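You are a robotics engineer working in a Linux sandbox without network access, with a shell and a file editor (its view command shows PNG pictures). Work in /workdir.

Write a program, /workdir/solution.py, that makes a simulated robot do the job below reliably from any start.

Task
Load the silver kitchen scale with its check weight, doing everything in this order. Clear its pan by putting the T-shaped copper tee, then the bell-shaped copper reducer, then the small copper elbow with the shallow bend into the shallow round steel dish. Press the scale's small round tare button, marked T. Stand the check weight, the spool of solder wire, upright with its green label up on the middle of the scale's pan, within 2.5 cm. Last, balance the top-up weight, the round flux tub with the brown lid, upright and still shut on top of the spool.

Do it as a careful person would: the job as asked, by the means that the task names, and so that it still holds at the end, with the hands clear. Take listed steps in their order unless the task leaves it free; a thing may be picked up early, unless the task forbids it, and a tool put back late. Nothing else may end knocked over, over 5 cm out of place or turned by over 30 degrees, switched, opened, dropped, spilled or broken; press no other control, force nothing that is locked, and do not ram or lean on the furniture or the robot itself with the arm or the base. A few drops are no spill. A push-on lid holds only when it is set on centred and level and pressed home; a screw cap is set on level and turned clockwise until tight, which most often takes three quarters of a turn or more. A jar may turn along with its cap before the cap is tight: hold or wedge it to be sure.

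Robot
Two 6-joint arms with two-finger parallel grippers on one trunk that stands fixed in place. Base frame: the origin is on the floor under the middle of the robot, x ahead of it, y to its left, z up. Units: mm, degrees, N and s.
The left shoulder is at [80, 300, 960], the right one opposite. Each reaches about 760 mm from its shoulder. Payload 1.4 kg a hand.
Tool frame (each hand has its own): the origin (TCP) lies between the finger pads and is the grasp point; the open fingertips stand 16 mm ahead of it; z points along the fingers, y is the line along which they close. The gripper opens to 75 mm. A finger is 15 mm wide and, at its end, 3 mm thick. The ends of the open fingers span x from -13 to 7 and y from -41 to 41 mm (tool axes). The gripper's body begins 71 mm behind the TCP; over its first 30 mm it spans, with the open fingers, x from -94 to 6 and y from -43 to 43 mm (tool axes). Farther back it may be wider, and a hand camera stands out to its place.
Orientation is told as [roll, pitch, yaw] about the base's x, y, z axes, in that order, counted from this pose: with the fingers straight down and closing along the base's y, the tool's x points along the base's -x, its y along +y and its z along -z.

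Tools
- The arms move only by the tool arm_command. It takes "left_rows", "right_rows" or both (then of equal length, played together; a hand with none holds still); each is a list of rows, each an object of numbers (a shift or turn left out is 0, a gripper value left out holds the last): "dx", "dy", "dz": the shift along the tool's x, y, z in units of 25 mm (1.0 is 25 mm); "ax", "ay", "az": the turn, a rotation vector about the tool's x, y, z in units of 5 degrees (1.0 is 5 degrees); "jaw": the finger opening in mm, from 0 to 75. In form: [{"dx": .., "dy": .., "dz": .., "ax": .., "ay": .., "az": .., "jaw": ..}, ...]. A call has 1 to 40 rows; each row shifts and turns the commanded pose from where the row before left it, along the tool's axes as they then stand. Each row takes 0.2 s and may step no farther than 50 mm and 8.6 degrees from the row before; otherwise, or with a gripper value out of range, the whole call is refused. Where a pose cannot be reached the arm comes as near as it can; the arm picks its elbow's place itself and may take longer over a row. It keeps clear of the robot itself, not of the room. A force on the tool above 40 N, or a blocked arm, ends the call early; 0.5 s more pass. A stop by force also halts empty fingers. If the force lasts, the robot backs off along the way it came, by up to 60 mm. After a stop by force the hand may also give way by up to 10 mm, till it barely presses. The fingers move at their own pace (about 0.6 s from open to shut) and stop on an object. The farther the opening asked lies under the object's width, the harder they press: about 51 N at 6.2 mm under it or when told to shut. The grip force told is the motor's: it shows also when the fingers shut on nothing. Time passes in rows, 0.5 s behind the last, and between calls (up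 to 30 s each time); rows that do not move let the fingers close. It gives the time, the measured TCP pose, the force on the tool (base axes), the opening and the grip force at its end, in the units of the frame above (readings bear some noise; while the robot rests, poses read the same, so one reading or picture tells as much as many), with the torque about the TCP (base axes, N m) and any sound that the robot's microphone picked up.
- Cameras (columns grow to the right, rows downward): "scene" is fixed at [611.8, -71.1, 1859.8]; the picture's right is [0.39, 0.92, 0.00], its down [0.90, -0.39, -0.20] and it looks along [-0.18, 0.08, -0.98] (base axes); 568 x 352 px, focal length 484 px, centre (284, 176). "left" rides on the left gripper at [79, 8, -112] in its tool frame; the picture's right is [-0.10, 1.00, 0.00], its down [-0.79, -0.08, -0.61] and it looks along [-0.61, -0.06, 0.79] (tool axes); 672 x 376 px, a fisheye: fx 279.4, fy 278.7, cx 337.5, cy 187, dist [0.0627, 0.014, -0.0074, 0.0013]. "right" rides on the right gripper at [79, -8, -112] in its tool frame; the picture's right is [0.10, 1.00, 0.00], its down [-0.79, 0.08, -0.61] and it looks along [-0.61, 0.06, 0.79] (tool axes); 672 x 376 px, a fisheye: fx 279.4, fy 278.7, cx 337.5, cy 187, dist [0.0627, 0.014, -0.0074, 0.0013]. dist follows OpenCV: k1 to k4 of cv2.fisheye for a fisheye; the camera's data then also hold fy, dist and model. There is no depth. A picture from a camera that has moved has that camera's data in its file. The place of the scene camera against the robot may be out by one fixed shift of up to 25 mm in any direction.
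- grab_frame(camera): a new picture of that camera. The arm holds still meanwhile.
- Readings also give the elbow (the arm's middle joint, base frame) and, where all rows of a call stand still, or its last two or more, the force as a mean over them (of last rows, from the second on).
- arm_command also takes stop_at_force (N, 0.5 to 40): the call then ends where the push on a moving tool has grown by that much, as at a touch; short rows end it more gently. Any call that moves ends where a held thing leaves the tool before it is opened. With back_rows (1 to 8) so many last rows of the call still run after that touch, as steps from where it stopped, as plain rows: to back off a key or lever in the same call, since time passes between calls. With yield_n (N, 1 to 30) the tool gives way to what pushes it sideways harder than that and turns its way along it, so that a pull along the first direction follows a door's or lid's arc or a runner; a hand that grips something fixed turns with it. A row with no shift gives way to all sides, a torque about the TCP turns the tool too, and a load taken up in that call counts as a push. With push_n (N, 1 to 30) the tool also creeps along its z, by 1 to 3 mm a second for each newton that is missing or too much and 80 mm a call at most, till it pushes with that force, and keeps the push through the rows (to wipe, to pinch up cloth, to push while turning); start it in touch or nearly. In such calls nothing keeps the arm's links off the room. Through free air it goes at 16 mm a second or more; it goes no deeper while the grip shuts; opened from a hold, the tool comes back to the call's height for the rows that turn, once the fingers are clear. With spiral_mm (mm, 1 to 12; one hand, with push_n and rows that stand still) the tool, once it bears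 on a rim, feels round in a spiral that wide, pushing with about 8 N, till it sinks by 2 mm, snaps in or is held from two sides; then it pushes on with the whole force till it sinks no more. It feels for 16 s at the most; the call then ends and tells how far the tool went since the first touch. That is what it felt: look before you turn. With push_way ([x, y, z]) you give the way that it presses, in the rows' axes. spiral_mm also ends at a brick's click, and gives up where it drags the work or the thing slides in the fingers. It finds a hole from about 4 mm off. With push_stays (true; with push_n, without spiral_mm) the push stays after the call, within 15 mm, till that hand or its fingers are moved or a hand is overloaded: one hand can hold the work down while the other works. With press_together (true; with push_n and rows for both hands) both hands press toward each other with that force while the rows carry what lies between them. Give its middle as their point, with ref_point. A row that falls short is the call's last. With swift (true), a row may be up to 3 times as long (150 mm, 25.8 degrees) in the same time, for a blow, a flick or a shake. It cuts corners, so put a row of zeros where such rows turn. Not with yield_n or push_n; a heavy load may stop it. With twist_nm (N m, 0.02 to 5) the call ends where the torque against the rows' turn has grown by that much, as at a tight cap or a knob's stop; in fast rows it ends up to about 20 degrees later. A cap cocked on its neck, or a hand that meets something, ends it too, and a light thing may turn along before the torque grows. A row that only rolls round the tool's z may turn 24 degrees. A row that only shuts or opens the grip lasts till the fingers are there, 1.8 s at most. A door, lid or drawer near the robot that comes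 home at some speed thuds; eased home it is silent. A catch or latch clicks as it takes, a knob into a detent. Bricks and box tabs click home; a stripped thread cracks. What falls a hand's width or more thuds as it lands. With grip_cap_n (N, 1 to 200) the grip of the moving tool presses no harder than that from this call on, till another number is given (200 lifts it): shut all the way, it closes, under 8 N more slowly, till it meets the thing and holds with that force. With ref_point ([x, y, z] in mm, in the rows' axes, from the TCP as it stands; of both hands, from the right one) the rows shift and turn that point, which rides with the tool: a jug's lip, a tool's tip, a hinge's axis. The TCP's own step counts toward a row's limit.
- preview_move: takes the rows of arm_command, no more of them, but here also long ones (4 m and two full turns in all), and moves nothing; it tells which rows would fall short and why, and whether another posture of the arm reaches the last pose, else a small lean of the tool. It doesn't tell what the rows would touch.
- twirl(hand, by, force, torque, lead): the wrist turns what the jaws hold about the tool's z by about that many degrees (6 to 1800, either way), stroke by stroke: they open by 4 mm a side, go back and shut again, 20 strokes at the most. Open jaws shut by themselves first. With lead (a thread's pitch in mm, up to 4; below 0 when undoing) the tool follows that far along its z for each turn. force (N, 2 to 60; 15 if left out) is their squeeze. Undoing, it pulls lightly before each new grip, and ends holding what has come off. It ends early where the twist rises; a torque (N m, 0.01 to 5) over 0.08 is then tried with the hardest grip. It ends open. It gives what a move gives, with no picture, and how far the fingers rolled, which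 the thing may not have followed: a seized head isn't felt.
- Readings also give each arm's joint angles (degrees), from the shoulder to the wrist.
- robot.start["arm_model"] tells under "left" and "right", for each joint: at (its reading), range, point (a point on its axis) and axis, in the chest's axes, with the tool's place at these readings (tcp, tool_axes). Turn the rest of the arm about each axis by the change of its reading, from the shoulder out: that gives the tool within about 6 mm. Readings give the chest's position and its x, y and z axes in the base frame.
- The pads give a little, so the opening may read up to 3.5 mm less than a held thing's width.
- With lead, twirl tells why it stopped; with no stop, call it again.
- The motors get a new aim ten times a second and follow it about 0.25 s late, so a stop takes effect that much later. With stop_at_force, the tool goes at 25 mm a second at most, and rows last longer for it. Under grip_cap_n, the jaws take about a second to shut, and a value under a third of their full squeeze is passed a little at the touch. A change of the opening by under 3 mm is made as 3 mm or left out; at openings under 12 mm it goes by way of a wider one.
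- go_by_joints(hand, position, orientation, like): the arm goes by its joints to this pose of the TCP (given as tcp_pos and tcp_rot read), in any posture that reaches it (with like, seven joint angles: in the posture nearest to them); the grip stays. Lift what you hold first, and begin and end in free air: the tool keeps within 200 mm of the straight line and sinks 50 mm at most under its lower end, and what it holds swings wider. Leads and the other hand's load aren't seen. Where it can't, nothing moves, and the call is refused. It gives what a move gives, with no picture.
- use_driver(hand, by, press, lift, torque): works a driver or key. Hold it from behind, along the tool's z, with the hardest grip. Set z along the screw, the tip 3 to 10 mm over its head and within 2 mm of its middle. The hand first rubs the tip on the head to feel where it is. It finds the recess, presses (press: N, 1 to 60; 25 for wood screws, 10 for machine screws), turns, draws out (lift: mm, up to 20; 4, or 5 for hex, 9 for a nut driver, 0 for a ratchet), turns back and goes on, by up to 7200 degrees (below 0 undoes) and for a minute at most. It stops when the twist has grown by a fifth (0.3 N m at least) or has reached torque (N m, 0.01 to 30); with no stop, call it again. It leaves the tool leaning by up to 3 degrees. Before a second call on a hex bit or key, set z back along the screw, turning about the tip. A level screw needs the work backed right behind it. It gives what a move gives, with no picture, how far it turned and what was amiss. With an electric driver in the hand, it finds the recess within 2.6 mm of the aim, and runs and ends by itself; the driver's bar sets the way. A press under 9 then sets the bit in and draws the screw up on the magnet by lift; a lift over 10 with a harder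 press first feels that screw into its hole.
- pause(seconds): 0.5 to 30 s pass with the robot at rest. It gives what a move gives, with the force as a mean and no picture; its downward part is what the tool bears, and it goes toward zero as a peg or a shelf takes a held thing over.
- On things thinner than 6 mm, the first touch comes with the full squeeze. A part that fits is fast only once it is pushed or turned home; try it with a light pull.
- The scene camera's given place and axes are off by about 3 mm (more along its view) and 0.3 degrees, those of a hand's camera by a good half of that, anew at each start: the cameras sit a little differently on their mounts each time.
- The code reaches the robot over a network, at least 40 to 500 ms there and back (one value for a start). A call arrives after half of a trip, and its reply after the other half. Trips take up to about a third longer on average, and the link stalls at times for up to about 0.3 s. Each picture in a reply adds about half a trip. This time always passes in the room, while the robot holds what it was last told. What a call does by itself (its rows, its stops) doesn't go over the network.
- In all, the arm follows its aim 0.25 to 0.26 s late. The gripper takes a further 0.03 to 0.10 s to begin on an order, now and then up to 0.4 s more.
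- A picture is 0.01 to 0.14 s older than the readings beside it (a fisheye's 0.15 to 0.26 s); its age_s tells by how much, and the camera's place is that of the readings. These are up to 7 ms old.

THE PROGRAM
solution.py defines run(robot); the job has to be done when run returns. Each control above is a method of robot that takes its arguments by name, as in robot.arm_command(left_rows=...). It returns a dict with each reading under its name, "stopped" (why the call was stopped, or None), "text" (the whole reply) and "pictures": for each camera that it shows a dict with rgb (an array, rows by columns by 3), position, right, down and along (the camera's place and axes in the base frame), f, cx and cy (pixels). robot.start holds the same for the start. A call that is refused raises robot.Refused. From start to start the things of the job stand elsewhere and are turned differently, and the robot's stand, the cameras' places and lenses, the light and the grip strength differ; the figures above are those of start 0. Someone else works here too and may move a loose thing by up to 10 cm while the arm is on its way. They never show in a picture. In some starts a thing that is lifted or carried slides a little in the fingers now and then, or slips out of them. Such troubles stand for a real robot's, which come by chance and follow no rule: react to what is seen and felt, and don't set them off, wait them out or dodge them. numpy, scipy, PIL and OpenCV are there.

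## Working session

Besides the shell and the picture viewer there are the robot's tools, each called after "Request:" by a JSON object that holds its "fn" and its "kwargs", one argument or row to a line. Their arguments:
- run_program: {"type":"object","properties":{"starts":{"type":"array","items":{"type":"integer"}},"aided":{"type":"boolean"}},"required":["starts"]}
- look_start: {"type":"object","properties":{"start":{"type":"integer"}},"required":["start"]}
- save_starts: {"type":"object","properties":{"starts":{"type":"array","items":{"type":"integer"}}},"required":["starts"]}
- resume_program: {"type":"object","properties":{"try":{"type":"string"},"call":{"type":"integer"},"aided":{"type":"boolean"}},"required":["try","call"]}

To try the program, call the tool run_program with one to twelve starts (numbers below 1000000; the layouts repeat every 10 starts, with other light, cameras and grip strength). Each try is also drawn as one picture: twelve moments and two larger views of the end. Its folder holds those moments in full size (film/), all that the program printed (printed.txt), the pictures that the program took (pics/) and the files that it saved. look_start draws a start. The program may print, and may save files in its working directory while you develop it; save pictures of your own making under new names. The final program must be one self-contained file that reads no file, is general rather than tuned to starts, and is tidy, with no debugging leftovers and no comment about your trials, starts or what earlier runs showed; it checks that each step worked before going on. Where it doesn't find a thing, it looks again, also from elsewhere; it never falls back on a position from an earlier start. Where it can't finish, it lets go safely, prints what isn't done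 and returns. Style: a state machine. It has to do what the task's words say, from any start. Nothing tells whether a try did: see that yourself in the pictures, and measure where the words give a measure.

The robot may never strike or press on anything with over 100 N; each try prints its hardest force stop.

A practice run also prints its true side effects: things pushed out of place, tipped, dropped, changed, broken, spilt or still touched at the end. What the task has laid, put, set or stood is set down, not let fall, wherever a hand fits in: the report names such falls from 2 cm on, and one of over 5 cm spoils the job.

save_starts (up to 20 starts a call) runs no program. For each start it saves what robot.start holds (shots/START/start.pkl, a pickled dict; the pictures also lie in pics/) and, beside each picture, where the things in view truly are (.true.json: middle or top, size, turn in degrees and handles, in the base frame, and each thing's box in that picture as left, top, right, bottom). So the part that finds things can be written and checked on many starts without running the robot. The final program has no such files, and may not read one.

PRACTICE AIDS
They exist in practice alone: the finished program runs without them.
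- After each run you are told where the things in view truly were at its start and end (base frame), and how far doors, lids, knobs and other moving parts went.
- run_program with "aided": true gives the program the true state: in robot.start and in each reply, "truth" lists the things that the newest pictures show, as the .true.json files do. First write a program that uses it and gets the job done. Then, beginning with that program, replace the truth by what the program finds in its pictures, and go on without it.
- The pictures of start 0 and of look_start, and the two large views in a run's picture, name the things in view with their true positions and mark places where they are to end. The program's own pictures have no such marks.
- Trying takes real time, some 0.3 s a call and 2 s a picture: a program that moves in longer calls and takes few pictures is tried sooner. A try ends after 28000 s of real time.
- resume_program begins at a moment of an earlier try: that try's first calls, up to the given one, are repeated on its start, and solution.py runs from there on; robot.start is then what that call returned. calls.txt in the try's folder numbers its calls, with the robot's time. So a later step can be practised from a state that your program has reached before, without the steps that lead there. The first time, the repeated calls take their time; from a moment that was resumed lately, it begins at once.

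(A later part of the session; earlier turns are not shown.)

```bash
cd /workdir && cat src/a_geom.py src/b_things.py src/c_fit.py src/d_hand.py
```

```text
from collections import Counter, namedtuple

import cv2
import numpy as np
from scipy.linalg import block_diag
from scipy.spatial.transform import Rotation

AHEAD, LEFT, UP = np.eye(3)
TOOL_DOWN = np.diag([-1.0, 1.0, -1.0])


class Trouble(Exception):
    """A step did not go as planned."""


def vec(*values):
    return np.array(values, float)


def unit(v):
    return v / np.maximum(np.linalg.norm(v, axis=-1, keepdims=True), 1e-9)


def turn(rotvec):
    """Rotation matrices for one or many rotation vectors."""
    rotvec = np.asarray(rotvec, float)
    angle = np.linalg.norm(rotvec, axis=-1)[..., None, None] / np.pi
    cross = np.cross(np.eye(3), rotvec[..., None, :])
    return np.eye(3) + np.sinc(angle) * cross + 0.5 * np.sinc(angle / 2) ** 2 * cross @ cross


def about(axis, radians):
    return turn(np.multiply.outer(radians, axis))


def turn_vector(R):
    return Rotation.from_matrix(R).as_rotvec()


def yawed(degrees):
    return about(UP, np.radians(degrees))


def heading(v):
    return np.degrees(np.arctan2(v[..., 1], v[..., 0]))


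def apart(a, b):
    """The distance between two points as seen from above."""
    return np.linalg.norm((a - b)[..., :2], axis=-1)


def wrap(degrees, period=360.0):
    return (degrees + period / 2) % period - period / 2


def rotate(R, v):
    return np.einsum("...ij,...j->...i", R, v)


def grid(*choices):
    """Every combination of the choices, as one flat array for each."""
    return [values.ravel() for values in np.meshgrid(*choices, indexing="ij")]


class Pose:
    """A place and axes, or an array of them."""

    def __init__(self, p, R=np.eye(3)):
        self.p, self.R = np.array(p, float), np.array(R, float)

    def __getitem__(self, index):
        return Pose(self.p[index], self.R[index])

    def __matmul__(self, inner):
        return Pose(self.p + rotate(self.R, inner.p), self.R @ inner.R)

    def inverse(self):
        back = np.swapaxes(self.R, -1, -2)
        return Pose(-rotate(back, self.p), back)

    def point(self, own):
        return self.p + self.R @ own

    def world(self, points):
        return points @ np.swapaxes(self.R, -1, -2) + self.p[..., None, :]

    def own(self, points):
        return (points - self.p) @ self.R

    def shifted(self, offset):
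        return self.moved(np.concatenate([offset, np.zeros_like(offset)], -1))

    def moved(self, twist):
        return Pose(self.p + twist[..., :3], turn(twist[..., 3:]) @ self.R)

    def twist_to(self, other):
        return np.concatenate([other.p - self.p, turn_vector(other.R @ np.swapaxes(self.R, -1, -2))], -1)


class Camera:
    """A picture and the pose it was taken from."""

    def __init__(self, picture):
        self.rgb = np.ascontiguousarray(picture["rgb"][..., :3])
        self.p = np.array(picture["position"], float)
        u, _, v = np.linalg.svd(np.array([picture[k] for k in ("right", "down", "along")], float).T)
        self.R = u @ v
        self.f = vec(picture["f"], picture.get("fy", picture["f"]))
        self.centre = vec(picture["cx"], picture["cy"])
        self.dist = np.array(picture["dist"], float) if picture.get("model") == "fisheye" else None
        r, g, b = cv2.split(cv2.GaussianBlur(self.rgb.astype(np.float32), (0, 0), 0.7))
        total = r + g + b + 40
        self.cues = cv2.merge([(2 * r - g - b) / total, (g - r) / total, np.log(total)])
        self.blind = np.zeros(self.rgb.shape[:2], np.uint8)

    def bend(self, angle):
        return 1 + np.polyval(np.r_[self.dist[::-1], 0.0], angle * angle)

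    def lens(self, q):
        if self.dist is None:
            return q[..., :2] / np.maximum(q[..., 2:], 1.0) * self.f + self.centre
        r = np.maximum(np.hypot(q[..., 0], q[..., 1]), 1e-9)
        angle = np.arctan2(r, q[..., 2])
        return q[..., :2] * (angle * self.bend(np.minimum(angle, 1.5)) / r)[..., None] * self.f + self.centre

    def project(self, points):
        return self.lens((np.asarray(points, float) - self.p) @ self.R)

    def ray(self, uv):
        x = (np.asarray(uv, float) - self.centre) / self.f
        if self.dist is None:
            return unit(np.concatenate([x, np.ones_like(x[..., :1])], -1)) @ self.R.T
        bent = np.maximum(np.linalg.norm(x, axis=-1, keepdims=True), 1e-9)
        angle = bent
        for _ in range(8):
            angle = bent / self.bend(angle)
        return np.concatenate([x * np.sin(angle) / bent, np.cos(angle)], -1) @ self.R.T

    def on_level(self, uv, z):
        d = self.ray(uv)
        return self.p + d * (z - self.p[2]) / np.minimum(d[..., 2:], -1e-3)

    def colours(self, uv, image=None):
        flat = np.asarray(uv, np.float32).reshape(len(uv), -1, 2)
        image = self.cues if image is None else image
        out = cv2.remap(image, flat, None, cv2.INTER_LINEAR, borderMode=cv2.BORDER_REPLICATE)
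        return out.reshape(uv.shape[:-1] + image.shape[2:])


# Kinds of edge: weights of the cues (warmth, greenness, brightness), inside minus outside.
WARM, LABEL, SCREEN, DARK, BRIGHT, ANY = range(6)
EDGE_CUES = np.array([[22.0, 0, 0], [0, 50.0, -1.5], [0, 90.0, 0], [0, 0, -5.0], [0, 0, 4.0], [0, 0, 9.0]])

SCALE_TOP = 18.0
PAN_MIDDLE = vec(18, 0, SCALE_TOP)
BUTTON = vec(-86, -55, SCALE_TOP + 3)
DISH_RIM, DISH_FLOOR, DISH_DEPTH, DISH_BASE = 74.5, 63.0, 42.0, 13.0
SPOOL_RADIUS, COIL_RADIUS, SPOOL_HEIGHT = 29.0, 25.4, 42.0
LID_RADIUS, LID_UNDERSIDE, TUB_HEIGHT = 38.0, 29.0, 39.0


class Cone:
    """A cut cone round the line from a to b."""

    def __init__(self, a, b, radius_a, radius_b=None):
        self.a, self.b = vec(*a), vec(*b)
        self.ra, self.rb = radius_a, radius_a if radius_b is None else radius_b
        self.length = np.linalg.norm(self.b - self.a)
        self.axis = (self.b - self.a) / self.length
        self.u = unit(np.cross(self.axis, np.eye(3)[np.argmin(np.abs(self.axis))]))
        self.v = np.cross(self.axis, self.u)
        angles = np.linspace(0, 2 * np.pi, int(16 + max(self.ra, self.rb)), endpoint=False)
        self.spokes = np.cos(angles)[:, None] * self.u + np.sin(angles)[:, None] * self.v
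        self.corners = np.vstack([self.a + self.ra * self.spokes, self.b + self.rb * self.spokes])
        ends = self.corners.reshape(2, -1, 3)[:, ::3]
        self.skin = np.vstack([self.a, *np.linspace(*ends, int(self.length // 11) + 2)])

    def contour(self, eye):
        """Points and tangents of the outline seen from eye."""
        slope = (self.rb - self.ra) / self.length
        sight = eye - self.a
        level = self.ra + slope * (sight @ self.axis)
        facing = self.spokes @ sight > level
        points, tangents = [], []
        for end, radius, side in ((self.a, self.ra, -1), (self.b, self.rb, 1)):
            spokes = self.spokes[facing != (side * (eye - end) @ self.axis > 0)]
            points.append(end + radius * spokes)
            tangents.append(np.cross(self.axis, spokes))
        off_axis = np.hypot(sight @ self.u, sight @ self.v)
        if off_axis > abs(level) and self.length > 4:
            share = ((np.arange(self.length // 3) + 0.5) / (self.length // 3))[:, None]
            for side in (-1, 1):
                angle = np.arctan2(sight @ self.v, sight @ self.u) + side * np.arccos(level / off_axis)
                spoke = np.cos(angle) * self.u + np.sin(angle) * self.v
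                start, stop = self.a + self.ra * spoke, self.b + self.rb * spoke
                points.append(start + share * (stop - start))
                tangents.append(np.tile(unit(stop - start), (len(share), 1)))
        return np.vstack(points), np.vstack(tangents)

    def distance(self, points):
        along = (points - self.a) @ self.axis
        radial = np.linalg.norm(points - self.a - along[..., None] * self.axis, axis=-1)
        out = radial - (self.ra + (self.rb - self.ra) * np.clip(along / self.length, 0, 1))
        return box_distance(np.stack([out, np.abs(along - self.length / 2) - self.length / 2], -1))


class Plate:
    """A level rectangle with round corners, reaching from its face down by depth."""

    def __init__(self, middle, half_x, half_y, corner, depth=0.0):
        self.middle, self.half, self.depth = vec(*middle), vec(half_x, half_y), depth
        ring = [vec(sx * (half_x - corner) + corner * np.cos(a), sy * (half_y - corner) + corner * np.sin(a), 0)
                for k, (sx, sy) in enumerate(((1, 1), (-1, 1), (-1, -1), (1, -1)))
                for a in np.radians(90 * k + np.linspace(0, 90, 7))]
        ring = np.array(ring + ring[:1])
        way = np.r_[0, np.cumsum(np.linalg.norm(np.diff(ring, axis=0), axis=1))]
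        stops = np.linspace(0, way[-1], int(30 + way[-1] / 10), endpoint=False)
        trace = lambda s: np.stack([np.interp(s, way, ring[:, k], period=way[-1]) for k in range(3)], -1)
        self.points, self.tangents = self.middle + trace(stops), unit(trace(stops + 0.5) - trace(stops - 0.5))
        self.corners = np.vstack([self.middle + ring, self.points])

    def contour(self, eye):
        return self.points, self.tangents

    def distance(self, points):
        offset = points - self.middle + UP * self.depth / 2
        return box_distance(np.abs(offset) - np.r_[self.half, self.depth / 2])


class DishWall:
    """The sloping wall of the dish."""

    foot, brim = vec(DISH_FLOOR, DISH_BASE), vec(DISH_RIM - 1.5, DISH_DEPTH - 1.5)

    def distance(self, points):
        offset = np.stack([np.hypot(points[..., 0], points[..., 1]), points[..., 2]], -1) - self.foot
        slope = self.brim - self.foot
        share = np.clip(offset @ slope / (slope @ slope), -0.4, 1)
        return np.linalg.norm(offset - share[..., None] * slope, axis=-1) - 2


def box_distance(excess):
    return np.linalg.norm(np.maximum(excess, 0), axis=-1) + np.minimum(excess.max(axis=-1), 0)


def upright(bottom, top, radius, top_radius=None, at=(0, 0)):
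    return Cone((*at, bottom), (*at, top), radius, top_radius)


WIRE_END = Cone((-10, 26.5, 37.5), (-95, 26.5, 37.5), 1.5)

# The parts of each thing in its own frame, hindmost first: kind of edge and shapes.
SHAPES = {
    "scale": [(ANY, [Plate((0, 0, SCALE_TOP - 2), 110, 85.5, 20, SCALE_TOP - 2)]),
              (SCREEN, [Plate((-86, 0, SCALE_TOP), 12, 30, 0.5)]),
              (DARK, [upright(SCALE_TOP, BUTTON[2] - 0.7, 8.7, at=BUTTON[:2])])],
    "dish": [(ANY, [upright(DISH_DEPTH - 3, DISH_DEPTH - 1, DISH_RIM)]),
             (BRIGHT, [upright(DISH_BASE - 0.1, DISH_BASE, DISH_FLOOR)])],
    "spool": [(ANY, [upright(0, 2.5, SPOOL_RADIUS)]), (ANY, [upright(2.5, SPOOL_HEIGHT - 2.5, COIL_RADIUS)]),
              (None, [WIRE_END]), (ANY, [upright(SPOOL_HEIGHT - 2.5, SPOOL_HEIGHT, SPOOL_RADIUS)]),
              (LABEL, [upright(SPOOL_HEIGHT, SPOOL_HEIGHT + 0.1, 25.5)])],
    "tub": [(ANY, [upright(0, LID_UNDERSIDE, 34)]),
            (WARM, [upright(LID_UNDERSIDE + 0.5, TUB_HEIGHT - 1.3, LID_RADIUS - 0.5)])],
    "tee": [(WARM, [Cone((-9, 0, -0.4), (29, 0, 1.3), 12), Cone((-18, 0, -0.8), (-9, 0, -0.4), 8.3, 12),
                    Cone((-29, 0, -1.3), (-18, 0, -0.8), 8.3), Cone((-2, 0, 0), (-2, 26, -1.6), 9)])],
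    "elbow": [(WARM, [Cone((-19.4, 0, 0), (0.5, 0, 0), 8.4), Cone((-0.4, -0.4, 0), (13.3, 13.3, 0), 8.4)])],
    "reducer": [(WARM, [upright(0, 31, 21.7), upright(31, 52, 21.7, 8.4), upright(52, 67.5, 8.4)])],
}


FITTINGS = ("tee", "reducer", "elbow")

# The ways in which a thing can lie at rest: its axes, the height of its origin, and the step of its possible yaws.
FACE_DOWN, ON_SIDE = about(AHEAD, np.pi), about(LEFT, np.pi / 2)
RESTS = {"scale": [(np.eye(3), 0, 6)], "dish": [(np.eye(3), 0, 360)], "spool": [(np.eye(3), 0, 360)],
         "tub": [(np.eye(3), 0, 360)], "reducer": [(np.eye(3), 0, 360), (ON_SIDE, 21.7, 15)],
         "tee": [(np.eye(3), 12, 15), (FACE_DOWN, 12, 15)], "elbow": [(np.eye(3), 8.8, 15)]}


class Thing(Pose):
    """A thing of the job, with its pose in the frame of the scene camera."""

    def __init__(self, name, p, R=np.eye(3)):
        super().__init__(p, R)
        self.name, self.parts = name, SHAPES[name]
        self.shapes = [shape for _, shapes in self.parts for shape in shapes]

    def at(self, pose):
        return Thing(self.name, pose.p, pose.R)

    def corners(self):
        return self.world(np.vstack([shape.corners for shape in self.shapes]))

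    def skin(self):
        return self.world(np.vstack([shape.skin for shape in self.shapes]))

    def middle(self):
        return self.point(np.vstack([shape.corners for kind, shapes in self.parts if kind is not None
                                     for shape in shapes]).mean(axis=0))

    def foot(self):
        return self.corners()[:, 2].min()


HIDDEN = 255


def paint(camera, mask, points, value):
    uv = np.clip(camera.project(points), -2000, 2000)
    cv2.fillConvexPoly(mask, cv2.convexHull(np.int32(np.round(uv * 8))), int(value), cv2.LINE_8, 3)


def part_map(camera, things):
    """Which part shows in each pixel; nearer parts get higher numbers."""
    layers = []
    for index, thing in enumerate(things):
        depth = np.linalg.norm(thing.p - camera.p) + {"scale": 500, "dish": DISH_RIM}.get(thing.name, 0)
        for k, (kind, shapes) in enumerate(thing.parts):
            layers.append((depth - k / 100, index, kind, shapes))
        if thing.name == "dish":
            layers.append((depth - 2 * DISH_RIM, index, None, None))
    layers.sort(key=lambda layer: -layer[0])
    mask = np.zeros_like(camera.blind)
    for number, (_, index, _, shapes) in enumerate(layers, 1):
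        thing = things[index]
        for hull in [shape.corners for shape in shapes] if shapes else near_wall(thing.own(camera.p)):
            paint(camera, mask, thing.world(hull), number)
    mask[camera.blind > 0] = HIDDEN
    return mask, layers


def near_wall(eye):
    """The pieces of the dish's wall that turn their outside to the eye."""
    spokes = np.array([yawed(a)[:, 0] for a in range(0, 361, 15)])
    foot, brim = spokes * DISH_FLOOR + UP * DISH_BASE, spokes * (DISH_RIM - 4) + UP * (DISH_DEPTH - 4)
    lean = (DISH_RIM - DISH_FLOOR) / DISH_DEPTH
    return [np.vstack([foot[k:k + 2], brim[k:k + 2]]) for k in range(len(spokes) - 1)
            if spokes[k] @ eye > DISH_FLOOR + lean * eye[2]]


class Outline:
    """Sample points on those edges of the things which a camera should see."""

    def __init__(self, camera, things):
        mask, layers = part_map(camera, things)
        rows = []
        for number, (_, index, kind, shapes) in enumerate(layers, 1):
            thing = things[index]
            for shape in shapes if kind is not None else []:
                points, tangents = shape.contour(thing.own(camera.p))
                rows.append(np.hstack([thing.world(points), tangents @ thing.R.T,
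                                       np.tile(np.r_[thing.point(shape.corners.mean(0)), index, kind, number],
                                               (len(points), 1))]))
        rows = np.vstack(rows)
        uv = camera.project(rows[:, :3])
        along = unit(camera.project(rows[:, :3] + 0.2 * rows[:, 3:6]) - uv)
        normal = along[:, ::-1] * vec(1, -1)
        inward = camera.project(rows[:, :3] + 0.02 * (rows[:, 6:9] - rows[:, :3])) - uv
        normal *= -np.sign(np.sum(normal * inward, axis=1, keepdims=True))
        size = vec(*mask.shape[::-1])
        at = lambda step: mask[tuple(np.clip(np.round(uv + step * normal), 0, size - 1).astype(int).T[::-1])]
        keep = (at(-1.2) == rows[:, 11]) & (at(1.8) < rows[:, 11]) & np.all((uv > 3) & (uv < size - 4), axis=1)
        self.expected = np.bincount(rows[:, 9].astype(int), minlength=len(things))
        self.points, self.uv, self.normal = rows[keep, :3], uv[keep], normal[keep]
        self.owner, self.kind = rows[keep, 9].astype(int), rows[keep, 10].astype(int)

    def evidence(self, camera, reach):
        """How much like its edge the picture looks at steps across each sample, 0 to 1."""
        steps = np.arange(-np.ceil(reach) - 1, np.ceil(reach) + 1.1, 0.5)
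        cues = camera.colours(self.uv[:, None] + steps[:, None] * self.normal[:, None])
        rise = np.einsum("nsc,nc->ns", cues[:, :-4] - cues[:, 4:], EDGE_CUES[self.kind])
        rise = np.where((self.kind == ANY)[:, None], np.abs(rise), np.maximum(rise, 0)).astype(np.float32)
        peak = cv2.dilate(rise, np.ones((1, 7), np.uint8))
        return steps[2:-2], (rise * rise / (peak * peak + 1)) ** 2

    def agreement(self, camera, count):
        """For each thing, the mean evidence on its outline and the share of that outline in sight."""
        seen = np.bincount(self.owner, minlength=count)
        if not len(self.owner):
            return np.zeros(count), np.zeros(count)
        best = self.evidence(camera, 1)[1].max(axis=1)
        return np.bincount(self.owner, best, count) / np.maximum(seen, 1), seen / np.maximum(self.expected, 1)


def fit(camera, things, slack, camera_prior=None, widths=(3, 2, 1.4, 1, 1)):
    """Move the things, and the camera if it has a prior, till their outlines lie on the picture's edges.

    slack is, for each thing, how far it may be off sideways and in height (mm), in tilt and in yaw (degrees);
    camera_prior is the mean pose and covariance of the camera. Gives the camera's covariance.
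    """
    count = 6 + 6 * len(things)
    spread = np.maximum(np.reshape(slack, (-1, 4))[:, [0, 0, 1, 2, 2, 3]], 1e-3) * np.repeat([1, np.pi / 180], 3)
    stiffness = block_diag(np.linalg.inv(camera_prior[1]) if camera_prior else 1e12 * np.eye(6),
                           np.diag(spread.ravel() ** -2.0))
    state, information = np.zeros(count), stiffness
    for width in widths:
        outline = Outline(camera, things)
        if not len(outline.owner):
            break
        if camera_prior:
            state[:6] = camera_prior[0].twist_to(camera)
        pull = np.stack([np.sum((camera.project(outline.points + 0.1 * e) - outline.uv) * outline.normal, axis=1)
                         for e in np.eye(3)], axis=1) * 10
        jacobian = np.zeros((len(pull), count))
        jacobian[:, :6] = -np.hstack([pull, np.cross(outline.points - camera.p, pull)])
        for index, thing in enumerate(things):
            own = outline.owner == index
            jacobian[own, 6 + 6 * index:12 + 6 * index] = np.hstack(
                [pull[own], np.cross(outline.points[own] - thing.p, pull[own])])
        steps, evidence = outline.evidence(camera, 3.5 * width)
        trust = np.where(outline.kind == ANY, 0.05, 0.25) / (0.5 + width * width / 2)
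        change = np.zeros(count)
        for _ in range(5):
            near = evidence * np.exp(-0.5 * ((steps - (jacobian @ change)[:, None]) / width) ** 2)
            mass = near.sum(axis=1) + 1e-9
            weight = trust * mass / (mass + 0.8)
            information = stiffness + jacobian.T @ (jacobian * weight[:, None])
            change = np.linalg.solve(information, jacobian.T @ (weight * (near @ steps) / mass) - stiffness @ state)
        state += change
        for body, step in zip([camera] + things, change.reshape(-1, 6)):
            body.p, body.R = body.p + step[:3], turn(step[3:]) @ body.R
    return np.linalg.inv(information)[:6, :6]


# Sections of a finger from tip to root: z, how far it reaches along -x, and its thickness.
FINGER = np.array([(16, 9, 3.5), (-14, 26, 9), (-57, 58, 27), (-72, 90, 27)], float)
FINGER_EDGE = 7.0
FINGERTIP = vec(FINGER_EDGE, 0, FINGER[0, 0])
FULL_OPENING = 75.0
HAND_CAMERA, CAMERA_FOOT = vec(82, 0, -116), vec(-10, 0, -135)


def fingers(opening, depths):
    """Points round both fingers at these depths, in the tool frame."""
    sections = [(z, *(np.interp(-z, -FINGER[:, 0], FINGER[:, k]) for k in (1, 2))) for z in depths]
    return np.array([[(x, side * (opening / 2 + y), z) for z, back, thick in sections
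                      for x in np.linspace(-back, FINGER_EDGE, 3) for y in (0, thick)] for side in (-1, 1)])


def hand_body():
    return np.column_stack(grid(np.linspace(-94, 6, 4), np.linspace(-43, 43, 4), (-67, -110, -150)))


def hand_balls(opening, held=None):
    """The hand, its camera and what it holds as balls (x, y, z, radius) in the tool frame."""
    groups = [(fingers(opening, [16, 11, 5, -2, -10, -20, -32, -45, -60]).reshape(-1, 3), 0), (hand_body(), 6),
              (np.linspace(HAND_CAMERA, CAMERA_FOOT, 6), 10), (HAND_CAMERA[None], 23)]
    if held:
        groups.append((held.skin(), 0))
    return np.vstack([np.column_stack([points, np.full(len(points), radius)]) for points, radius in groups])


def blind_spots(camera, hand, opening):
    """Mark where the gripper and the lens's dark border fill a hand camera's picture."""
    pieces = [finger for k in range(3) for finger in fingers(opening - 1, FINGER[k:k + 2, 0])]
    for piece in pieces + [hand_body()]:
        paint(camera, camera.blind, hand.world(((piece[:, None] + piece) / 2).reshape(-1, 3)), 1)
    rows, columns = np.indices(camera.blind.shape)
    camera.blind[np.hypot(columns - camera.centre[0], rows - camera.centre[1]) > 1.16 * camera.f[0]] = 1


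def coarse_aim(camera, things, span):
    """Turns of the camera, up to span degrees, that bring the outlines nearest to edges of their kind."""
    outline = Outline(camera, things)
    sure = outline.kind != ANY
    if sure.sum() < 10:
        return [np.eye(3)]
    step = max(span / 9, 0.4)
    kinds = outline.kind[sure]
    slopes = []
    for weights in EDGE_CUES[:ANY]:
        cue = cv2.GaussianBlur((camera.cues @ weights).astype(np.float32), (0, 0), 1.0)
        slope = -np.dstack(np.gradient(cue)[::-1]) * 2.5
        slope *= np.linalg.norm(slope, axis=2, keepdims=True) / (1 + np.sum(slope * slope, axis=2, keepdims=True))
        slope[camera.blind > 0] = 0
        slopes.append(cv2.GaussianBlur(slope, (0, 0), 2.0 * step))
    angles = np.arange(-span, span + 1e-6, step)
    turns = Rotation.from_rotvec([(a, b, c) for a in angles for b in angles for c in angles[1::2]], degrees=True)
    sight = (outline.points[sure] - camera.p) @ camera.R
    score = np.zeros(len(turns))
    for kind in set(kinds):
        own = np.flatnonzero(kinds == kind)
        share = np.ceil(len(own) / 60)
        own = own[::int(share)]
        uv = camera.lens(sight[own] @ turns.as_matrix())
        score += np.sqrt(share) * np.einsum("tnk,nk->t", camera.colours(uv, slopes[kind]), outline.normal[sure][own])
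    best, vectors = [], turns.as_rotvec(degrees=True)
    for _ in range(3):
        k = int(np.argmax(score))
        best.append(turns[k].as_matrix())
        score[np.linalg.norm((vectors - vectors[k]) * vec(1, 1, 0.5), axis=1) < 2.5 * step] = -np.inf
    return best
```

```bash
cd /workdir && cat src/e_scene.py src/f_arm.py
```

```text
GRID = 2.0


class TopView:
    """The edges in a picture as seen from straight above, within a zone of the bench."""

    def __init__(self, camera, middle, half):
        self.camera, self.fields = camera, {}
        steps = [np.arange(-h, h + 1, GRID) for h in half]
        self.spots = np.dstack(np.meshgrid(*steps, indexing="ij")) + middle[:2]

    def field(self, kind, level):
        """Strength and direction of edges; those of no fixed sign have their angle doubled."""
        key = kind, round(level / 4)
        if key not in self.fields:
            uv = self.camera.project(np.dstack([self.spots, np.full(self.spots.shape[:2], level)]))
            gx, gy = np.gradient(self.camera.colours(uv) @ EDGE_CUES[kind] * -2.0)
            slope = gx + 1j * gy
            field = slope * (slope if kind == ANY else np.abs(slope)) / (1 + np.abs(slope) ** 2)
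            field[self.camera.colours(uv, self.camera.blind) > 0] = 0
            field[np.any((uv < 0) | (uv > vec(*self.camera.blind.shape[::-1]) - 1), axis=2)] = 0
            self.fields[key] = cv2.GaussianBlur(np.dstack([field.real, field.imag]).astype(np.float32), (0, 0), 0.8)
        return self.fields[key]

    def match(self, thing):
        """How well the thing's outline fits with the thing shifted to each spot."""
        outline = Outline(self.camera, [thing])
        score = np.zeros(self.spots.shape[:2], np.float32)
        for kind in set(outline.kind):
            own = outline.kind == kind
            level = outline.points[own, 2].mean()
            spots = self.camera.on_level(outline.uv[own], level)
            ahead = self.camera.on_level(outline.uv[own] + outline.normal[own], level) - spots
            way = np.exp(1j * np.arctan2(ahead[:, 1], ahead[:, 0]) * (2 if kind == ANY else 1))
            cells = np.round((spots - thing.p)[:, :2] / GRID).astype(int)
            radius = np.abs(cells).max()
            kernel = np.zeros((2 * radius + 1,) * 2, complex)
            np.add.at(kernel, tuple((cells + radius).T), way)
            for channel, weights in zip(cv2.split(self.field(kind, level)), (kernel.real, kernel.imag)):
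                score += cv2.filter2D(channel, -1, weights.astype(np.float32), borderType=cv2.BORDER_CONSTANT)
        return score / max(len(outline.kind), 1)

    def candidates(self, models, count):
        """The best few placings of the given, differently turned, models of a thing."""
        scores = np.array([self.match(model) for model in models])
        found = []
        for _ in range(count):
            k, row, column = np.unravel_index(np.argmax(scores), scores.shape)
            found.append(Thing(models[k].name, np.r_[self.spots[row, column], models[k].p[2]], models[k].R))
            alike = [np.linalg.norm(turn_vector(model.R @ models[k].R.T)) < 0.7 for model in models]
            scores[alike, max(row - 5, 0):row + 6, max(column - 5, 0):column + 6] = -1
        return found


LIKELY_LEVELS, WORK_ZONE = (855, 890, 925), (vec(560, 0, 0), (290, 420))
CONVINCING = {"scale": 0.25, "dish": 0.2, "spool": 0.25, "tub": 0.3, "tee": 0.15, "reducer": 0.2, "elbow": 0.15}


def right_hue(camera, thing):
    """Whether what should be brown or copper is so in the picture, rather than red or yellow."""
    kind, shapes = thing.parts[-1]
    area = np.zeros_like(camera.blind)
    for shape in shapes:
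        paint(camera, area, thing.world(shape.corners), 1)
    red, green, blue = camera.rgb[area > camera.blind].astype(float).T
    return kind != WARM or (len(red) > 0 and 0.26 < np.median((green - blue) / np.maximum(red - blue, 1)) < 0.7)


def wire_yaw(camera, spool):
    """The yaw of the spool at which its loose end of wire lies on a thin line in the picture."""
    yaws = np.arange(0, 360, 1.5)
    poses = Pose(np.tile(spool.p, (len(yaws), 1)), yawed(yaws))
    line = np.linspace(WIRE_END.a, WIRE_END.b, 24)[4:-1]
    left, on, right = (camera.colours(camera.project(poses.world(line + side * LEFT)))[..., 2] for side in (-4.5, 0, 4.5))
    ridge = np.maximum(np.minimum(on - left, on - right), np.minimum(left - on, right - on))
    return yaws[np.argmax(np.clip(ridge, -0.03, 0.08).mean(axis=1))]


class Bench:
    """Where the things of the job are believed to be."""

    def __init__(self):
        self.things = {}

    def __getitem__(self, name):
        return self.things[name]

    def but(self, *names):
        return [thing for name, thing in self.things.items() if name not in names]

    def put(self, thing):
        """Note a thing's pose; what lies in the dish goes along with it."""
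        if thing.name == "dish" and "dish" in self.things:
            for other in self.but("dish"):
                if other.name in FITTINGS and self.in_dish(other.middle()):
                    other.p = other.p + thing.p - self["dish"].p
        self.things[thing.name] = thing

    def in_dish(self, point):
        return "dish" in self.things and apart(point, self["dish"].p) < DISH_FLOOR

    def on_pan(self, point):
        return np.all(np.abs(self["scale"].own(point)[:2]) < SHAPES["scale"][0][1][0].half)

    def level_under(self, point, name):
        """The height of what a thing would rest on there."""
        if name == "tub" and "spool" in self.things and apart(point, self["spool"].p) < SPOOL_RADIUS:
            return self["spool"].p[2] + SPOOL_HEIGHT
        if name in FITTINGS and self.in_dish(point):
            return self["dish"].p[2] + DISH_BASE
        return self["scale"].p[2] + SCALE_TOP * (name != "dish" and self.on_pan(point))

    def seek_scale(self, camera):
        """The best fit of the scale in a picture, and how well it fits."""
        known = self.things.get("scale")
        middle, half = (known.p, (130, 130)) if known else WORK_ZONE
        view, results = TopView(camera, middle, half), []
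        for level in [known.p[2]] if known else LIKELY_LEVELS:
            models = [Thing("scale", np.r_[middle[:2], level], yawed(yaw)) for yaw in range(0, 360, 6)]
            for scale in view.candidates(models, 2):
                fit(camera, [scale], (10, 0 if known else 25, 0, 6), widths=(3, 2, 1.4, 1, 1, 0.8))
                match, share = Outline(camera, [scale]).agreement(camera, 1)
                results.append((match[0] * np.sqrt(share[0]), scale))
        return max(results, key=lambda result: result[0])

    def seek(self, camera, name, middle, half, others):
        """The best fit of a thing within a zone of a picture, beside the others, and how well it fits."""
        if name == "scale":
            return self.seek_scale(camera)
        blind, results = camera.blind.copy(), []
        for shape, other in [(shape, other) for other in others if other.name not in ("scale", "dish")
                             for shape in other.shapes]:
            paint(camera, camera.blind, other.world(shape.corners), 1)
        view, level = TopView(camera, middle, half), self.level_under(middle, name)
        for axes, height, step in RESTS[name]:
            models = [Thing(name, np.r_[middle[:2], level + height], yawed(yaw) @ axes) for yaw in range(0, 360, step)]
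            for thing in view.candidates(models, 3):
                centre = thing.middle()
                rise = self.level_under(centre, name) - level
                thing.p = thing.p + camera.on_level(camera.project(centre), centre[2] + rise) - centre
                fit(camera, [thing], (5, 0, 0, 10 * (step < 360)), widths=(3, 2, 1.4, 1, 0.8))
                match, share = Outline(camera, [thing] + others).agreement(camera, 1 + len(others))
                results.append((match[0] * np.sqrt(share[0]) * right_hue(camera, thing), thing))
        camera.blind = blind
        score, thing = max(results, key=lambda result: result[0])
        if name == "spool":
            thing.R = yawed(wire_yaw(camera, thing))
        return score, thing

    def zone(self, name):
        """Where to search: round the last known place, else the pan for a fitting, else the whole bench."""
        if name in self.things:
            return self[name].middle(), (150, 150)
        return (self["scale"].p, (130, 130)) if name in FITTINGS else WORK_ZONE

    def survey(self, camera, names):
        """Find these things afresh in a picture; gives the names of those that it doesn't show."""
        missing = []
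        for name in names:
            found = [thing for thing in self.things.values() if thing.name not in names[names.index(name):] + missing]
            score, thing = self.seek(camera, name, *self.zone(name), found)
            if score > CONVINCING[name]:
                self.put(thing)
            elif name == "scale":
                return list(names)
            else:
                missing.append(name)
        return missing


class Linkage:
    """The kinematics of an arm; its joints are swing, shoulder, elbow, wrist pitch, wrist bend and roll."""

    AXES = [UP, LEFT, LEFT, LEFT, AHEAD, UP]

    def __init__(self, model, chest):
        at, ranges, points, axes = (np.delete(np.array(model[key]), 2, 0) for key in ("at", "range", "point", "axis"))
        points = points + chest
        tool = Pose(model["tcp"] + chest, Rotation.from_matrix(np.transpose(model["tool_axes"])).as_matrix())
        wrist = points[4] + axes[4] * ((points[5] - points[4]) @ axes[4])
        self.base = np.r_[points[0, :2], points[1, 2]]
        self.links = np.linalg.norm(np.diff([self.base, *points[1:4], wrist], axis=0), axis=1)
        self.wrist = (wrist - tool.p) @ tool.R
        q = self.joints(tool)
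        sense = np.sign(np.sum(axes * self.jacobian(q)[3:].T, axis=1))
        self.limits = np.sort(q[:, None] + sense[:, None] * np.radians(ranges - at[:, None]))
        self.limits[2, 0] = np.radians(10)

    def pose(self, q):
        p, R = self.base, np.eye(3)
        for k, (axis, link) in enumerate(zip(self.AXES, [AHEAD, UP, UP, UP, None, None])):
            R = R @ about(axis, q[..., k])
            if link is not None:
                p = p + R @ link * self.links[k]
        return Pose(p - R @ self.wrist, R)

    def joints(self, pose):
        """Joint angles for poses; for one that is too far away the elbow comes out straight."""
        offset, upper, fore, hand = self.links
        x, y, z = np.moveaxis(pose.p + pose.R @ self.wrist - self.base, -1, 0)
        swing = np.arctan2(y, x)
        R = about(UP, -swing) @ pose.R
        pitch = np.arctan2(R[..., 0, 2], R[..., 2, 2]) % (2 * np.pi)
        out, rise = np.hypot(x, y) - offset - hand * np.sin(pitch), z - hand * np.cos(pitch)
        elbow = np.arccos(np.clip((out ** 2 + rise ** 2 - upper ** 2 - fore ** 2) / (2 * upper * fore), -1, 1))
        shoulder = np.arctan2(out, rise) - np.arctan2(fore * np.sin(elbow), upper + fore * np.cos(elbow))
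        return np.stack([swing, shoulder, elbow, pitch - shoulder - elbow, -np.arcsin(np.clip(R[..., 1, 2], -1, 1)),
                         np.arctan2(R[..., 1, 0], R[..., 1, 1])], -1)

    def spare(self, q):
        """The degrees that are left to the nearest limit of a joint."""
        return np.degrees(np.minimum(q - self.limits[:, 0], self.limits[:, 1] - q).min(axis=-1))

    def friction(self, q):
        """How far each joint trails its command; the shoulder's friction grows with the arm's reach."""
        return np.radians([0.18, max(0.3, apart(self.pose(q).p, self.base) / 680), 0.42, 0.42, 0.33, 0.28])

    def jacobian(self, q):
        return self.pose(q).twist_to(self.pose(q + 1e-5 * np.eye(6))).T / 1e-5


def variances(mm, degrees):
    return np.diag(np.repeat([mm, np.radians(degrees)], 3) ** 2)


class PoseError:
    """How the true hand lies off its reading: a Gaussian process over the postures it was seen in."""

    def __init__(self, linkage):
        self.linkage, self.sights, self.errors, self.noises = linkage, [], [], []

    def sight(self, q, number):
        in_tool = np.kron(np.diag([2.0, np.radians(2.5)]), self.linkage.pose(q).R)
        return q, number, np.hstack([np.eye(6, 3) * 15, self.linkage.jacobian(q) * np.radians(0.7), in_tool])

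    @staticmethod
    def kernel(a, b):
        alike, recent = np.exp(-np.sum((a[0] - b[0]) ** 2)), 0.5 ** abs(a[1] - b[1])
        return a[2] @ b[2].T + alike * variances(2, 0.5) + recent * variances(0.9, 0.25)

    def add(self, q, error, noise):
        self.sights.append(self.sight(q, len(self.sights) + 1))
        self.errors.append(error)
        self.noises.append(noise + variances(0.2, 0.05))
        gram = np.block([[self.kernel(a, b) for b in self.sights] for a in self.sights])
        self.inverse = np.linalg.inv(gram + block_diag(*self.noises))

    def predict(self, q, later=0):
        """Mean and covariance of the twist from the read pose to the true one."""
        here = self.sight(q, len(self.sights) + later)
        if not self.sights:
            return np.zeros(6), self.kernel(here, here)
        cross = np.hstack([self.kernel(here, other) for other in self.sights])
        gain = cross @ self.inverse
        return gain @ np.concatenate(self.errors), self.kernel(here, here) - gain @ cross.T


JOINT_STIFFNESS = vec(80, 80, 80, 10, 10, 10) * 1000
ROW_TIME, MOST_ROWS = 0.2, 40


def tool_axes(azimuth, lean, tilt=0.0):
    """Fingers leaning out from straight down toward an azimuth, their closing line tilted out of level."""
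    return yawed(azimuth) @ about(AHEAD, np.radians(tilt)) @ about(LEFT, -np.radians(lean)) @ TOOL_DOWN


def stride(twist):
    return np.maximum(np.linalg.norm(twist[..., :3], axis=-1), 200 * np.linalg.norm(twist[..., 3:], axis=-1))


class Arm:
    """One arm, moved by true poses in the frame of the scene camera."""

    def __init__(self, robot, side):
        self.robot, self.side = robot, side
        self.linkage = Linkage(robot.start["arm_model"][side], np.array(robot.start["chest position"]))
        self.error = PoseError(self.linkage)
        self.take(robot.start)
        self.command, self.jaw = self.read, self.width
        self.bias, self.free_bias = np.zeros(6), np.zeros(6)
        self.weight, self.borne, self.lever = 0.0, 0.0, np.zeros(3)

    def take(self, reply):
        self.reply = reply
        axes = Rotation.from_euler("xyz", reply[f"{self.side}_tcp_rot"], degrees=True).as_matrix() @ TOOL_DOWN
        self.read, self.width = Pose(reply[f"{self.side}_tcp_pos"], axes), float(reply[f"{self.side}_width"])
        self.q = self.linkage.joints(self.read)

    @property
    def pose(self):
        return self.read.moved(self.error.predict(self.q)[0])

    def heard(self, sound):
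        return any(line.startswith("heard") and sound in line for line in self.reply["text"].splitlines())

    def bearing(self, point):
        return heading(point - self.linkage.base)

    def error_at(self, goal):
        return self.error.predict(self.linkage.joints(goal.moved(-self.error.predict(self.q)[0])))[0]

    def spare(self, poses, near):
        """For poses round a given one, the degrees that are left to the nearest limit of a joint."""
        return self.linkage.spare(self.linkage.joints(poses.moved(-self.error_at(near))))

    def send(self, postures, rest=2, **options):
        """Command these joint postures, a row each."""
        rows = []
        for q in postures:
            twist = self.command.twist_to(self.linkage.pose(q))
            parts = int(stride(twist) // 28) + 1
            for _ in range(parts):
                step = np.r_[twist[:3] @ self.command.R / 25, np.degrees(twist[3:] @ self.command.R) / 5] / parts
                rows.append(dict(zip(("dx", "dy", "dz", "ax", "ay", "az"), map(float, step))))
                self.command = self.command.moved(twist / parts)
        rows = [dict(row, jaw=float(self.jaw)) for row in rows + [{}] * rest]
        for first in range(0, len(rows), MOST_ROWS):
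            self.take(self.robot.arm_command(**{f"{self.side}_rows": rows[first:first + MOST_ROWS]}, **options))
            stopped = self.reply["stopped"]
            if stopped or "out of reach" in self.reply["text"]:
                self.relax()
            if stopped:
                raise Trouble(stopped.split(";")[0])

    def relax(self):
        """Make the pose that the hand has its commanded pose, after the robot has changed that by itself."""
        self.command = self.read
        position, orientation, like = (list(self.reply[f"{self.side}_{key}"]) for key in ("tcp_pos", "tcp_rot", "joint angles"))
        self.robot.go_by_joints(hand=self.side, position=position, orientation=orientation, like=like)

    def bear(self, weight, lever=None):
        """From the next move on, hold up this weight (N) at a point of the tool."""
        if weight:
            self.lever, self.free_bias = lever, self.bias
        elif self.weight:
            self.bias = self.free_bias
        self.weight = weight

    def giving(self, q, force, point):
        """How far each joint must be commanded ahead for a force at a point of the tool."""
        wrench = np.r_[force, np.cross(self.linkage.pose(q).R @ point, force)]
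        return self.linkage.jacobian(q).T @ wrench / JOINT_STIFFNESS

    def postures(self, goals, speed):
        """Joint postures, a row apart, on a way through the goals that starts and ends gently."""
        stops = [self.pose, *goals]
        twists = np.array([a.twist_to(b) for a, b in zip(stops, stops[1:])])
        marks = np.r_[0, np.cumsum(stride(twists) + 1e-6)]
        times = np.linspace(0, 1, int(np.ceil(marks[-1] / (ROW_TIME * speed))) + 2)[1:]
        shares = 0.5 * times + 0.25 * (1 - np.cos(np.pi * times))
        places = np.interp(shares * marks[-1], marks, np.arange(len(marks)))
        legs = np.minimum(places.astype(int), len(twists) - 1)
        poses = Pose([stop.p for stop in stops], [stop.R for stop in stops])[legs]
        errors = np.outer(1 - shares, self.error.predict(self.q)[0]) + np.outer(shares, self.error_at(goals[-1]))
        path = self.linkage.joints(poses.moved(twists[legs] * (places - legs)[:, None]).moved(-errors))
        if self.linkage.spare(path).min() < min(-8, self.linkage.spare(self.q) - 1):
            raise Trouble("the way is out of reach")
        return path

    def go(self, *goals, speed=130, touching=False):
        """Go through the goals, with the commands ahead of the joints by their friction and their sag."""
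        before, path, lead, commands = self.q, self.postures(goals, speed), np.zeros(6), []
        weights, self.borne = np.linspace(self.borne, self.weight, len(path) + 1)[1:], self.weight
        for q, step, weight in zip(path, np.diff([before, *path], axis=0), weights):
            lead = np.clip(lead + step / np.radians(0.06), -1, 1)
            commands.append(q + lead * self.linkage.friction(q) + self.bias + self.giving(q, UP * weight, self.lever))
        self.send(commands)
        if touching:
            return
        miss = path[-1] - self.q
        if stride(self.read.twist_to(self.linkage.pose(path[-1]))) > 45:
            raise Trouble("the arm is held up")
        slid = (np.abs(lead) > 0.99) & (np.abs(path[-1] - before) > np.radians(0.1))
        self.bias = np.clip(self.bias + 0.5 * slid * miss, -0.06, 0.06)

    def push(self, force):
        """Build up a force (N) from the fingertips, by commanding each joint as far ahead as that takes."""
        ahead = self.giving(self.q, force, FINGERTIP)
        ahead += np.sign(ahead) * self.linkage.friction(self.q) * (np.abs(ahead * JOINT_STIFFNESS) > 100)
        self.send([self.q + self.bias + share * ahead for share in np.linspace(0.2, 1, 5)], rest=3)

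    def grip(self, opening, force=200):
        self.jaw = opening
        self.send([], rest=8 if opening == 0 else 4, grip_cap_n=force)

    def look(self, things, slack):
        """Take a picture with the hand's camera and find from the things in it where the hand truly is.

        Gives the camera and the things as they fit the picture.
        """
        camera = Camera(self.robot.grab_frame(camera=self.side)["pictures"][self.side])
        blind_spots(camera, self.read, self.width)
        mount = self.read.inverse() @ camera
        mean, spread = self.error.predict(self.q, later=1)
        expected = self.read.moved(mean) @ mount
        to_camera = np.eye(6)
        to_camera[:3, 3:] = np.cross(self.read.R @ mount.p, np.eye(3))
        prior = 2 * to_camera @ spread @ to_camera.T
        doubt = np.degrees(np.sqrt(np.trace(spread[3:, 3:]) + np.trace(spread[:3, :3]) / 250 ** 2))
        camera.p, camera.R = expected.p, expected.R
        results = []
        for aim in [np.eye(3)] + coarse_aim(camera, things, float(np.clip(1.5 * doubt, 3, 12))):
            camera.p, camera.R = expected.p, expected.R @ aim
            fitted = [thing.at(thing) for thing in things]
            covariance = fit(camera, fitted, slack, (expected, prior), (6, 4, 3, 2, 1.4, 1, 1)[0 if doubt > 2 else 2:])
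            outline, off = Outline(camera, fitted), expected.twist_to(camera)
            match, share = outline.agreement(camera, len(things))
            score = np.sum((match - 0.15) * share * outline.expected) - off @ np.linalg.solve(prior, off)
            results.append((score, camera.p, camera.R, covariance, fitted))
        camera.score, camera.p, camera.R, covariance, fitted = max(results, key=lambda result: result[0])
        if camera.score > 8:
            error = self.read.twist_to(Pose(camera.p, camera.R) @ mount.inverse())
            back = np.linalg.inv(to_camera)
            own_share = np.linalg.inv(np.linalg.inv(covariance) - 0.999 * np.linalg.inv(prior))
            seen = mean + back @ own_share @ np.linalg.solve(covariance, to_camera @ (error - mean))
            self.error.add(self.q, seen, back @ own_share @ back.T)
        return camera, fitted
```

```bash
cd /workdir && cat src/g_plan.py
```

```text
class Obstacles:
    """The things as solids: floors, which a hand or its load may come down to, and walls, which it must clear."""

    FAR = 40.0

    def __init__(self, things, level, stand=None):
        self.level, self.floors, self.walls = level, [], []
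        for thing in things:
            reach = np.linalg.norm(thing.corners() - thing.middle(), axis=1).max() + self.FAR + 20
            solid = lambda shapes: (thing, thing.middle(), reach, shapes)
            if thing.name == "dish":
                self.floors.append(solid([upright(0, DISH_BASE, DISH_FLOOR)]))
                self.walls.append(solid([DishWall()]))
            else:
                (self.floors if thing.name in ("scale", stand) else self.walls).append(solid(thing.shapes))

    def gaps(self, poses, balls):
        """For each pose of a body made of balls, its least distance to a floor and to a wall."""
        points, gaps = poses.world(balls[:, :3]), []
        for solids, gap in ((self.floors, points[..., 2] - self.level), (self.walls, np.full(points.shape[:-1], 99.0))):
            for thing, middle, reach, shapes in solids:
                near = (np.abs(points - middle) < reach).all(axis=-1) & (points[..., 2] < self.level + 150)
                own = thing.own(points[near])
                gap[near] = np.minimum(gap[near], np.min([shape.distance(own) for shape in shapes], axis=0))
            gaps.append(np.minimum((gap - balls[:, 3]).min(axis=-1), self.FAR))
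        return gaps


def shortfall(value, wanted):
    return np.maximum(wanted - value, 0)


def reach_cost(arm, poses, lift):
    """What it costs that the arm is near its limits at these poses or just above them; endless beyond them."""
    near = poses[len(poses.p) // 2]
    spare = np.minimum(arm.spare(poses, near), arm.spare(poses.shifted(UP * lift), near))
    return np.where(spare < 4, np.inf, 0.004 * shortfall(spare, 35) ** 2)


def gap_cost(floor, wall):
    return np.where((floor < -0.5) | (wall < 0.5), np.inf, 0.15 * shortfall(wall, 7) ** 2)


def cheapest(cost, count):
    order = np.argsort(cost)[:count]
    return order[np.isfinite(cost[order])]


# A way to take a thing: the spot between the fingers and the heading of their closing line in the thing's frame
# (None for a round thing), its width there, the point of the finger that comes to the spot, how far short of the
# spot that stays, the fingertips' height over the support, and a cost.
Grip = namedtuple("Grip", "spot across width pad short height cost")
TIP_PAD, FLAT_PAD, EDGE_PAD = vec(0, 0, 10), vec(-4, 0, 2), vec(-13, 0, 7)
GRIPS = {
    "tee": [Grip(vec(*spot, 0), across, width, TIP_PAD, 0, 2.5, cost) for spot, across, width, cost in (
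        ((-2, 7), 90, 38, 0), ((19, 0), 90, 24, 1), ((-22, 0), 90, 17, 2), ((0, 0), 0, 58, 2), ((-2, 20), 0, 18, 3))],
    "elbow": [Grip(vec(*spot, 0), across, width, TIP_PAD, 0, 1.5, cost) for spot, across, width, cost in (
        ((-0.6, 1.5), 112.5, 21, 0), ((-11, 0), 90, 17, 0.7), ((7.6, 7.6), 135, 17, 0.7), ((-2.5, 6), 22.5, 40, 2))],
    "reducer": [Grip(vec(0, 0, 18), None, 43, FLAT_PAD, 0, 6, 0)],
    "spool": [Grip(vec(0, 0, 21), None, 58, FLAT_PAD, 0, 9, 0)],
    "tub": [Grip(vec(0, 0, 30), None, 74, EDGE_PAD, 3, 10, 0)],
}
Grasp = namedtuple("Grasp", "cost pose opening width held")


def grasps(arm, bench, thing, near):
    """Ways for an arm to take a thing, the best first."""
    found = []
    obstacles = Obstacles(bench.but("tub") if thing.name == "tub" else bench.but(), bench["scale"].p[2])
    for grip in GRIPS[thing.name]:
        spot = thing.point(grip.spot)
        bearing, lying = arm.bearing(spot), abs(thing.R[2, 2]) < 0.5
        free = grip.across is None and not lying
        facing = heading(thing.R[:, 2]) if lying else heading(thing.R @ yawed(grip.across or 0)[:, 0]) + 90
        facing = bearing if free else bearing + wrap(facing - bearing, 180)
        skew, lean, tilt = grid(np.arange(-48, 49, 8) if free else np.arange(-20, 21, 5),
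                                np.arange(34 if thing.name == "tub" else 10, 61, 3),
                                [0] if free else [0, -8, 8, -16, 16])
        axes = tool_axes(facing + skew, lean, tilt)
        for play in (10, 6):
            opening = min(grip.width + 2 * play, FULL_OPENING)
            poses = Pose(spot - axes @ grip.pad - grip.short * yawed(facing + skew)[..., 0], axes)
            tips = poses.world(fingers(opening, [FINGER[0, 0]]).reshape(-1, 3))[..., 2].min(axis=1)
            poses.p[:, 2] += thing.foot() + grip.height - tips
            cost = (grip.cost + (0.02 if free else 0.06) * np.abs(skew) + 0.1 * np.abs(tilt)
                    + 0.03 * np.abs(lean - (42 if thing.name == "tub" else 30)) + 0.015 * shortfall(43, lean) ** 2
                    + 0.02 * shortfall(560, apart(spot, arm.linkage.base)) + reach_cost(arm, poses, 45))
            if near:
                cost += 0.05 * stride(near.twist_to(poses))
            best = cheapest(cost, 250)
            floor, wall = obstacles.gaps(poses[best], hand_balls(opening))
            cost = cost[best] + gap_cost(floor, wall)
            for k, total in zip(best[cheapest(cost, 40)], cost[cheapest(cost, 40)]):
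                aligned = yawed(0 if free else skew[k])
                held = poses[k].inverse() @ Pose(spot + aligned @ (thing.p - spot), aligned @ thing.R)
                found.append(Grasp(total, poses[k], opening, grip.width, thing.at(held)))
    return sorted(found, key=lambda grasp: grasp.cost)


def spots_for(bench, name):
    """Where the middle of a thing may come to, at the height of the support, and the name of that support."""
    if name == "spool":
        return bench["scale"].world(PAN_MIDDLE[None]), "scale"
    if name == "tub":
        return bench["spool"].world(UP[None] * SPOOL_HEIGHT), "spool"
    offsets = np.column_stack(grid(np.arange(-48, 49, 6), np.arange(-48, 49, 6), [DISH_BASE]))
    return bench["dish"].p + offsets[np.hypot(*offsets[:, :2].T) < 48], "dish"


# The places in the dish (away from the arm, to its left) that leave room for what follows, and what a mm off costs.
PACKING = {"tee": (vec(0, 40, 0), 0.15), "reducer": (vec(28, -26, 0), 0.08), "elbow": (vec(-28, -15, 0), 0.01)}


def release_opening(width):
    return min(width + 8, FULL_OPENING)


def placing(arm, bench, held, rest, width, near=None):
    """The cost of the best way to set a held thing down in the attitude of rest, and the hand's pose for it."""
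    spots, support = spots_for(bench, held.name)
    level = rest.R @ held.R.T
    index, skew, lean = grid(np.arange(len(spots)), np.arange(-40, 41, 8),
                             [0, -10, 10, 20] if held.name in ("tee", "elbow") else [0])
    azimuth = arm.bearing(spots[index]) + skew
    axes = yawed(azimuth) @ about(LEFT, -np.radians(lean)) @ yawed(90 - heading(level[:, 1])) @ level
    poses = Pose(spots[index] - axes @ held.middle(), axes)
    balls = hand_balls(release_opening(width), held)
    foot, lowest = (poses.world(points)[..., 2].min(axis=1) for points in (held.skin(), balls[:, :3]))
    fall = shortfall(lowest, foot)
    poses.p[:, 2] += spots[index, 2] - foot + fall
    cost = 0.02 * np.abs(skew) + 0.08 * np.abs(lean) + 0.3 * fall + reach_cost(arm, poses, 30 if support == "dish" else 15)
    if support == "dish":
        dish = bench["dish"].p
        cost += PACKING[held.name][1] * apart(spots[index], dish + yawed(arm.bearing(dish)) @ PACKING[held.name][0])
    if near:
        cost += 0.03 * stride(near.twist_to(poses))
    best = cheapest(cost, 1200)
    obstacles = Obstacles(bench.but(held.name), bench["scale"].p[2], support)
    cost = cost[best] + gap_cost(*obstacles.gaps(poses[best], balls))
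    return (cost.min(), poses[best[np.argmin(cost)]]) if np.isfinite(cost).any() else (np.inf, None)


def plan_transfer(arms, bench, thing, near=None):
    """The arm and the grasp with which a thing is best taken and set down at its goal."""
    plans = []
    for arm in arms:
        tried = []
        for grasp in grasps(arm, bench, thing, near):
            if len(tried) == 14 or (plans and grasp.cost + 1 > min(plan[0] for plan in plans)):
                break
            if all(stride(grasp.pose.twist_to(other)) > 19 for other in tried):
                tried.append(grasp.pose)
                plans.append((grasp.cost + placing(arm, bench, grasp.held, thing, grasp.width)[0], arm, grasp))
    cost, arm, grasp = min(plans, key=lambda plan: plan[0], default=(np.inf, None, None))
    if not np.isfinite(cost):
        raise Trouble(f"no way to bring the {thing.name} to its place")
    return arm, grasp


def plan_press(arms, bench):
    """The arm and the pose at which its shut fingertips touch the middle of the tare button."""
    button, plans = bench["scale"].point(BUTTON), []
    for arm in arms:
        skew, lean = grid(np.arange(-30, 31, 10), np.arange(12, 50, 3))
        axes = tool_axes(arm.bearing(button) + skew, lean)
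        poses = Pose(button - axes @ FINGERTIP, axes)
        wall = Obstacles(bench.but(), bench["scale"].p[2]).gaps(poses, hand_balls(0))[1]
        cost = 0.02 * np.abs(skew) + 0.05 * lean + reach_cost(arm, poses, 50) + gap_cost(0, wall)
        plans.append((cost.min(), arm, poses[np.argmin(cost)]))
    cost, arm, pose = min(plans, key=lambda plan: plan[0])
    if not np.isfinite(cost):
        raise Trouble("no way to the tare button")
    return arm, pose


def route(arm, goal, balls, obstacles, margin):
    """Poses on the lowest way to the goal that keeps a margin: the straight line, lifted and drawn in as needed."""
    start = arm.pose
    twist = start.twist_to(goal)
    count = int(stride(twist) // 16) + 2
    line = start.moved(np.linspace(0, 1, count)[:, None] * twist)
    lift, pull = grid(np.arange(0, 131, 8), np.arange(0, 106, 15))
    step = np.hypot(lift - lift[:, None], pull - pull[:, None])
    step = np.where(step > 23, np.inf, 0.002 * step ** 2)
    layers = []
    for k in range(count):
        offsets = np.outer(lift, UP) - np.outer(pull, yawed(arm.bearing(line.p[k]))[:, 0])
        poses = Pose(line.p[k] + offsets, np.tile(line.R[k], (len(lift), 1, 1)))
        gap = np.minimum(*obstacles.gaps(poses, balls))
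        layers.append((poses, 0.012 * lift + 0.008 * pull + 0.1 * shortfall(gap, margin) ** 2
                       + 5 * shortfall(gap, 0) ** 2 + shortfall(arm.spare(poses, line[k]), 6) ** 2, gap))
    layers = layers[:1] * 5 + layers + layers[-1:] * 5
    total, sources = np.where(lift + pull == 0, 0, np.inf), []
    for _, cost, _ in layers[1:]:
        sources.append(np.argmin(total + step, axis=1))
        total = np.min(total + step, axis=1) + cost
    nodes = [0]
    for source in sources[::-1]:
        nodes.insert(0, source[nodes[0]])
    gaps = [gap[node] for (_, _, gap), node in zip(layers, nodes)]
    if min(gaps) < min(gaps[0], gaps[-1], 0) - 2:
        raise Trouble("the way is blocked")
    return [poses[node] for (poses, _, _), node in zip(layers, nodes)]
```

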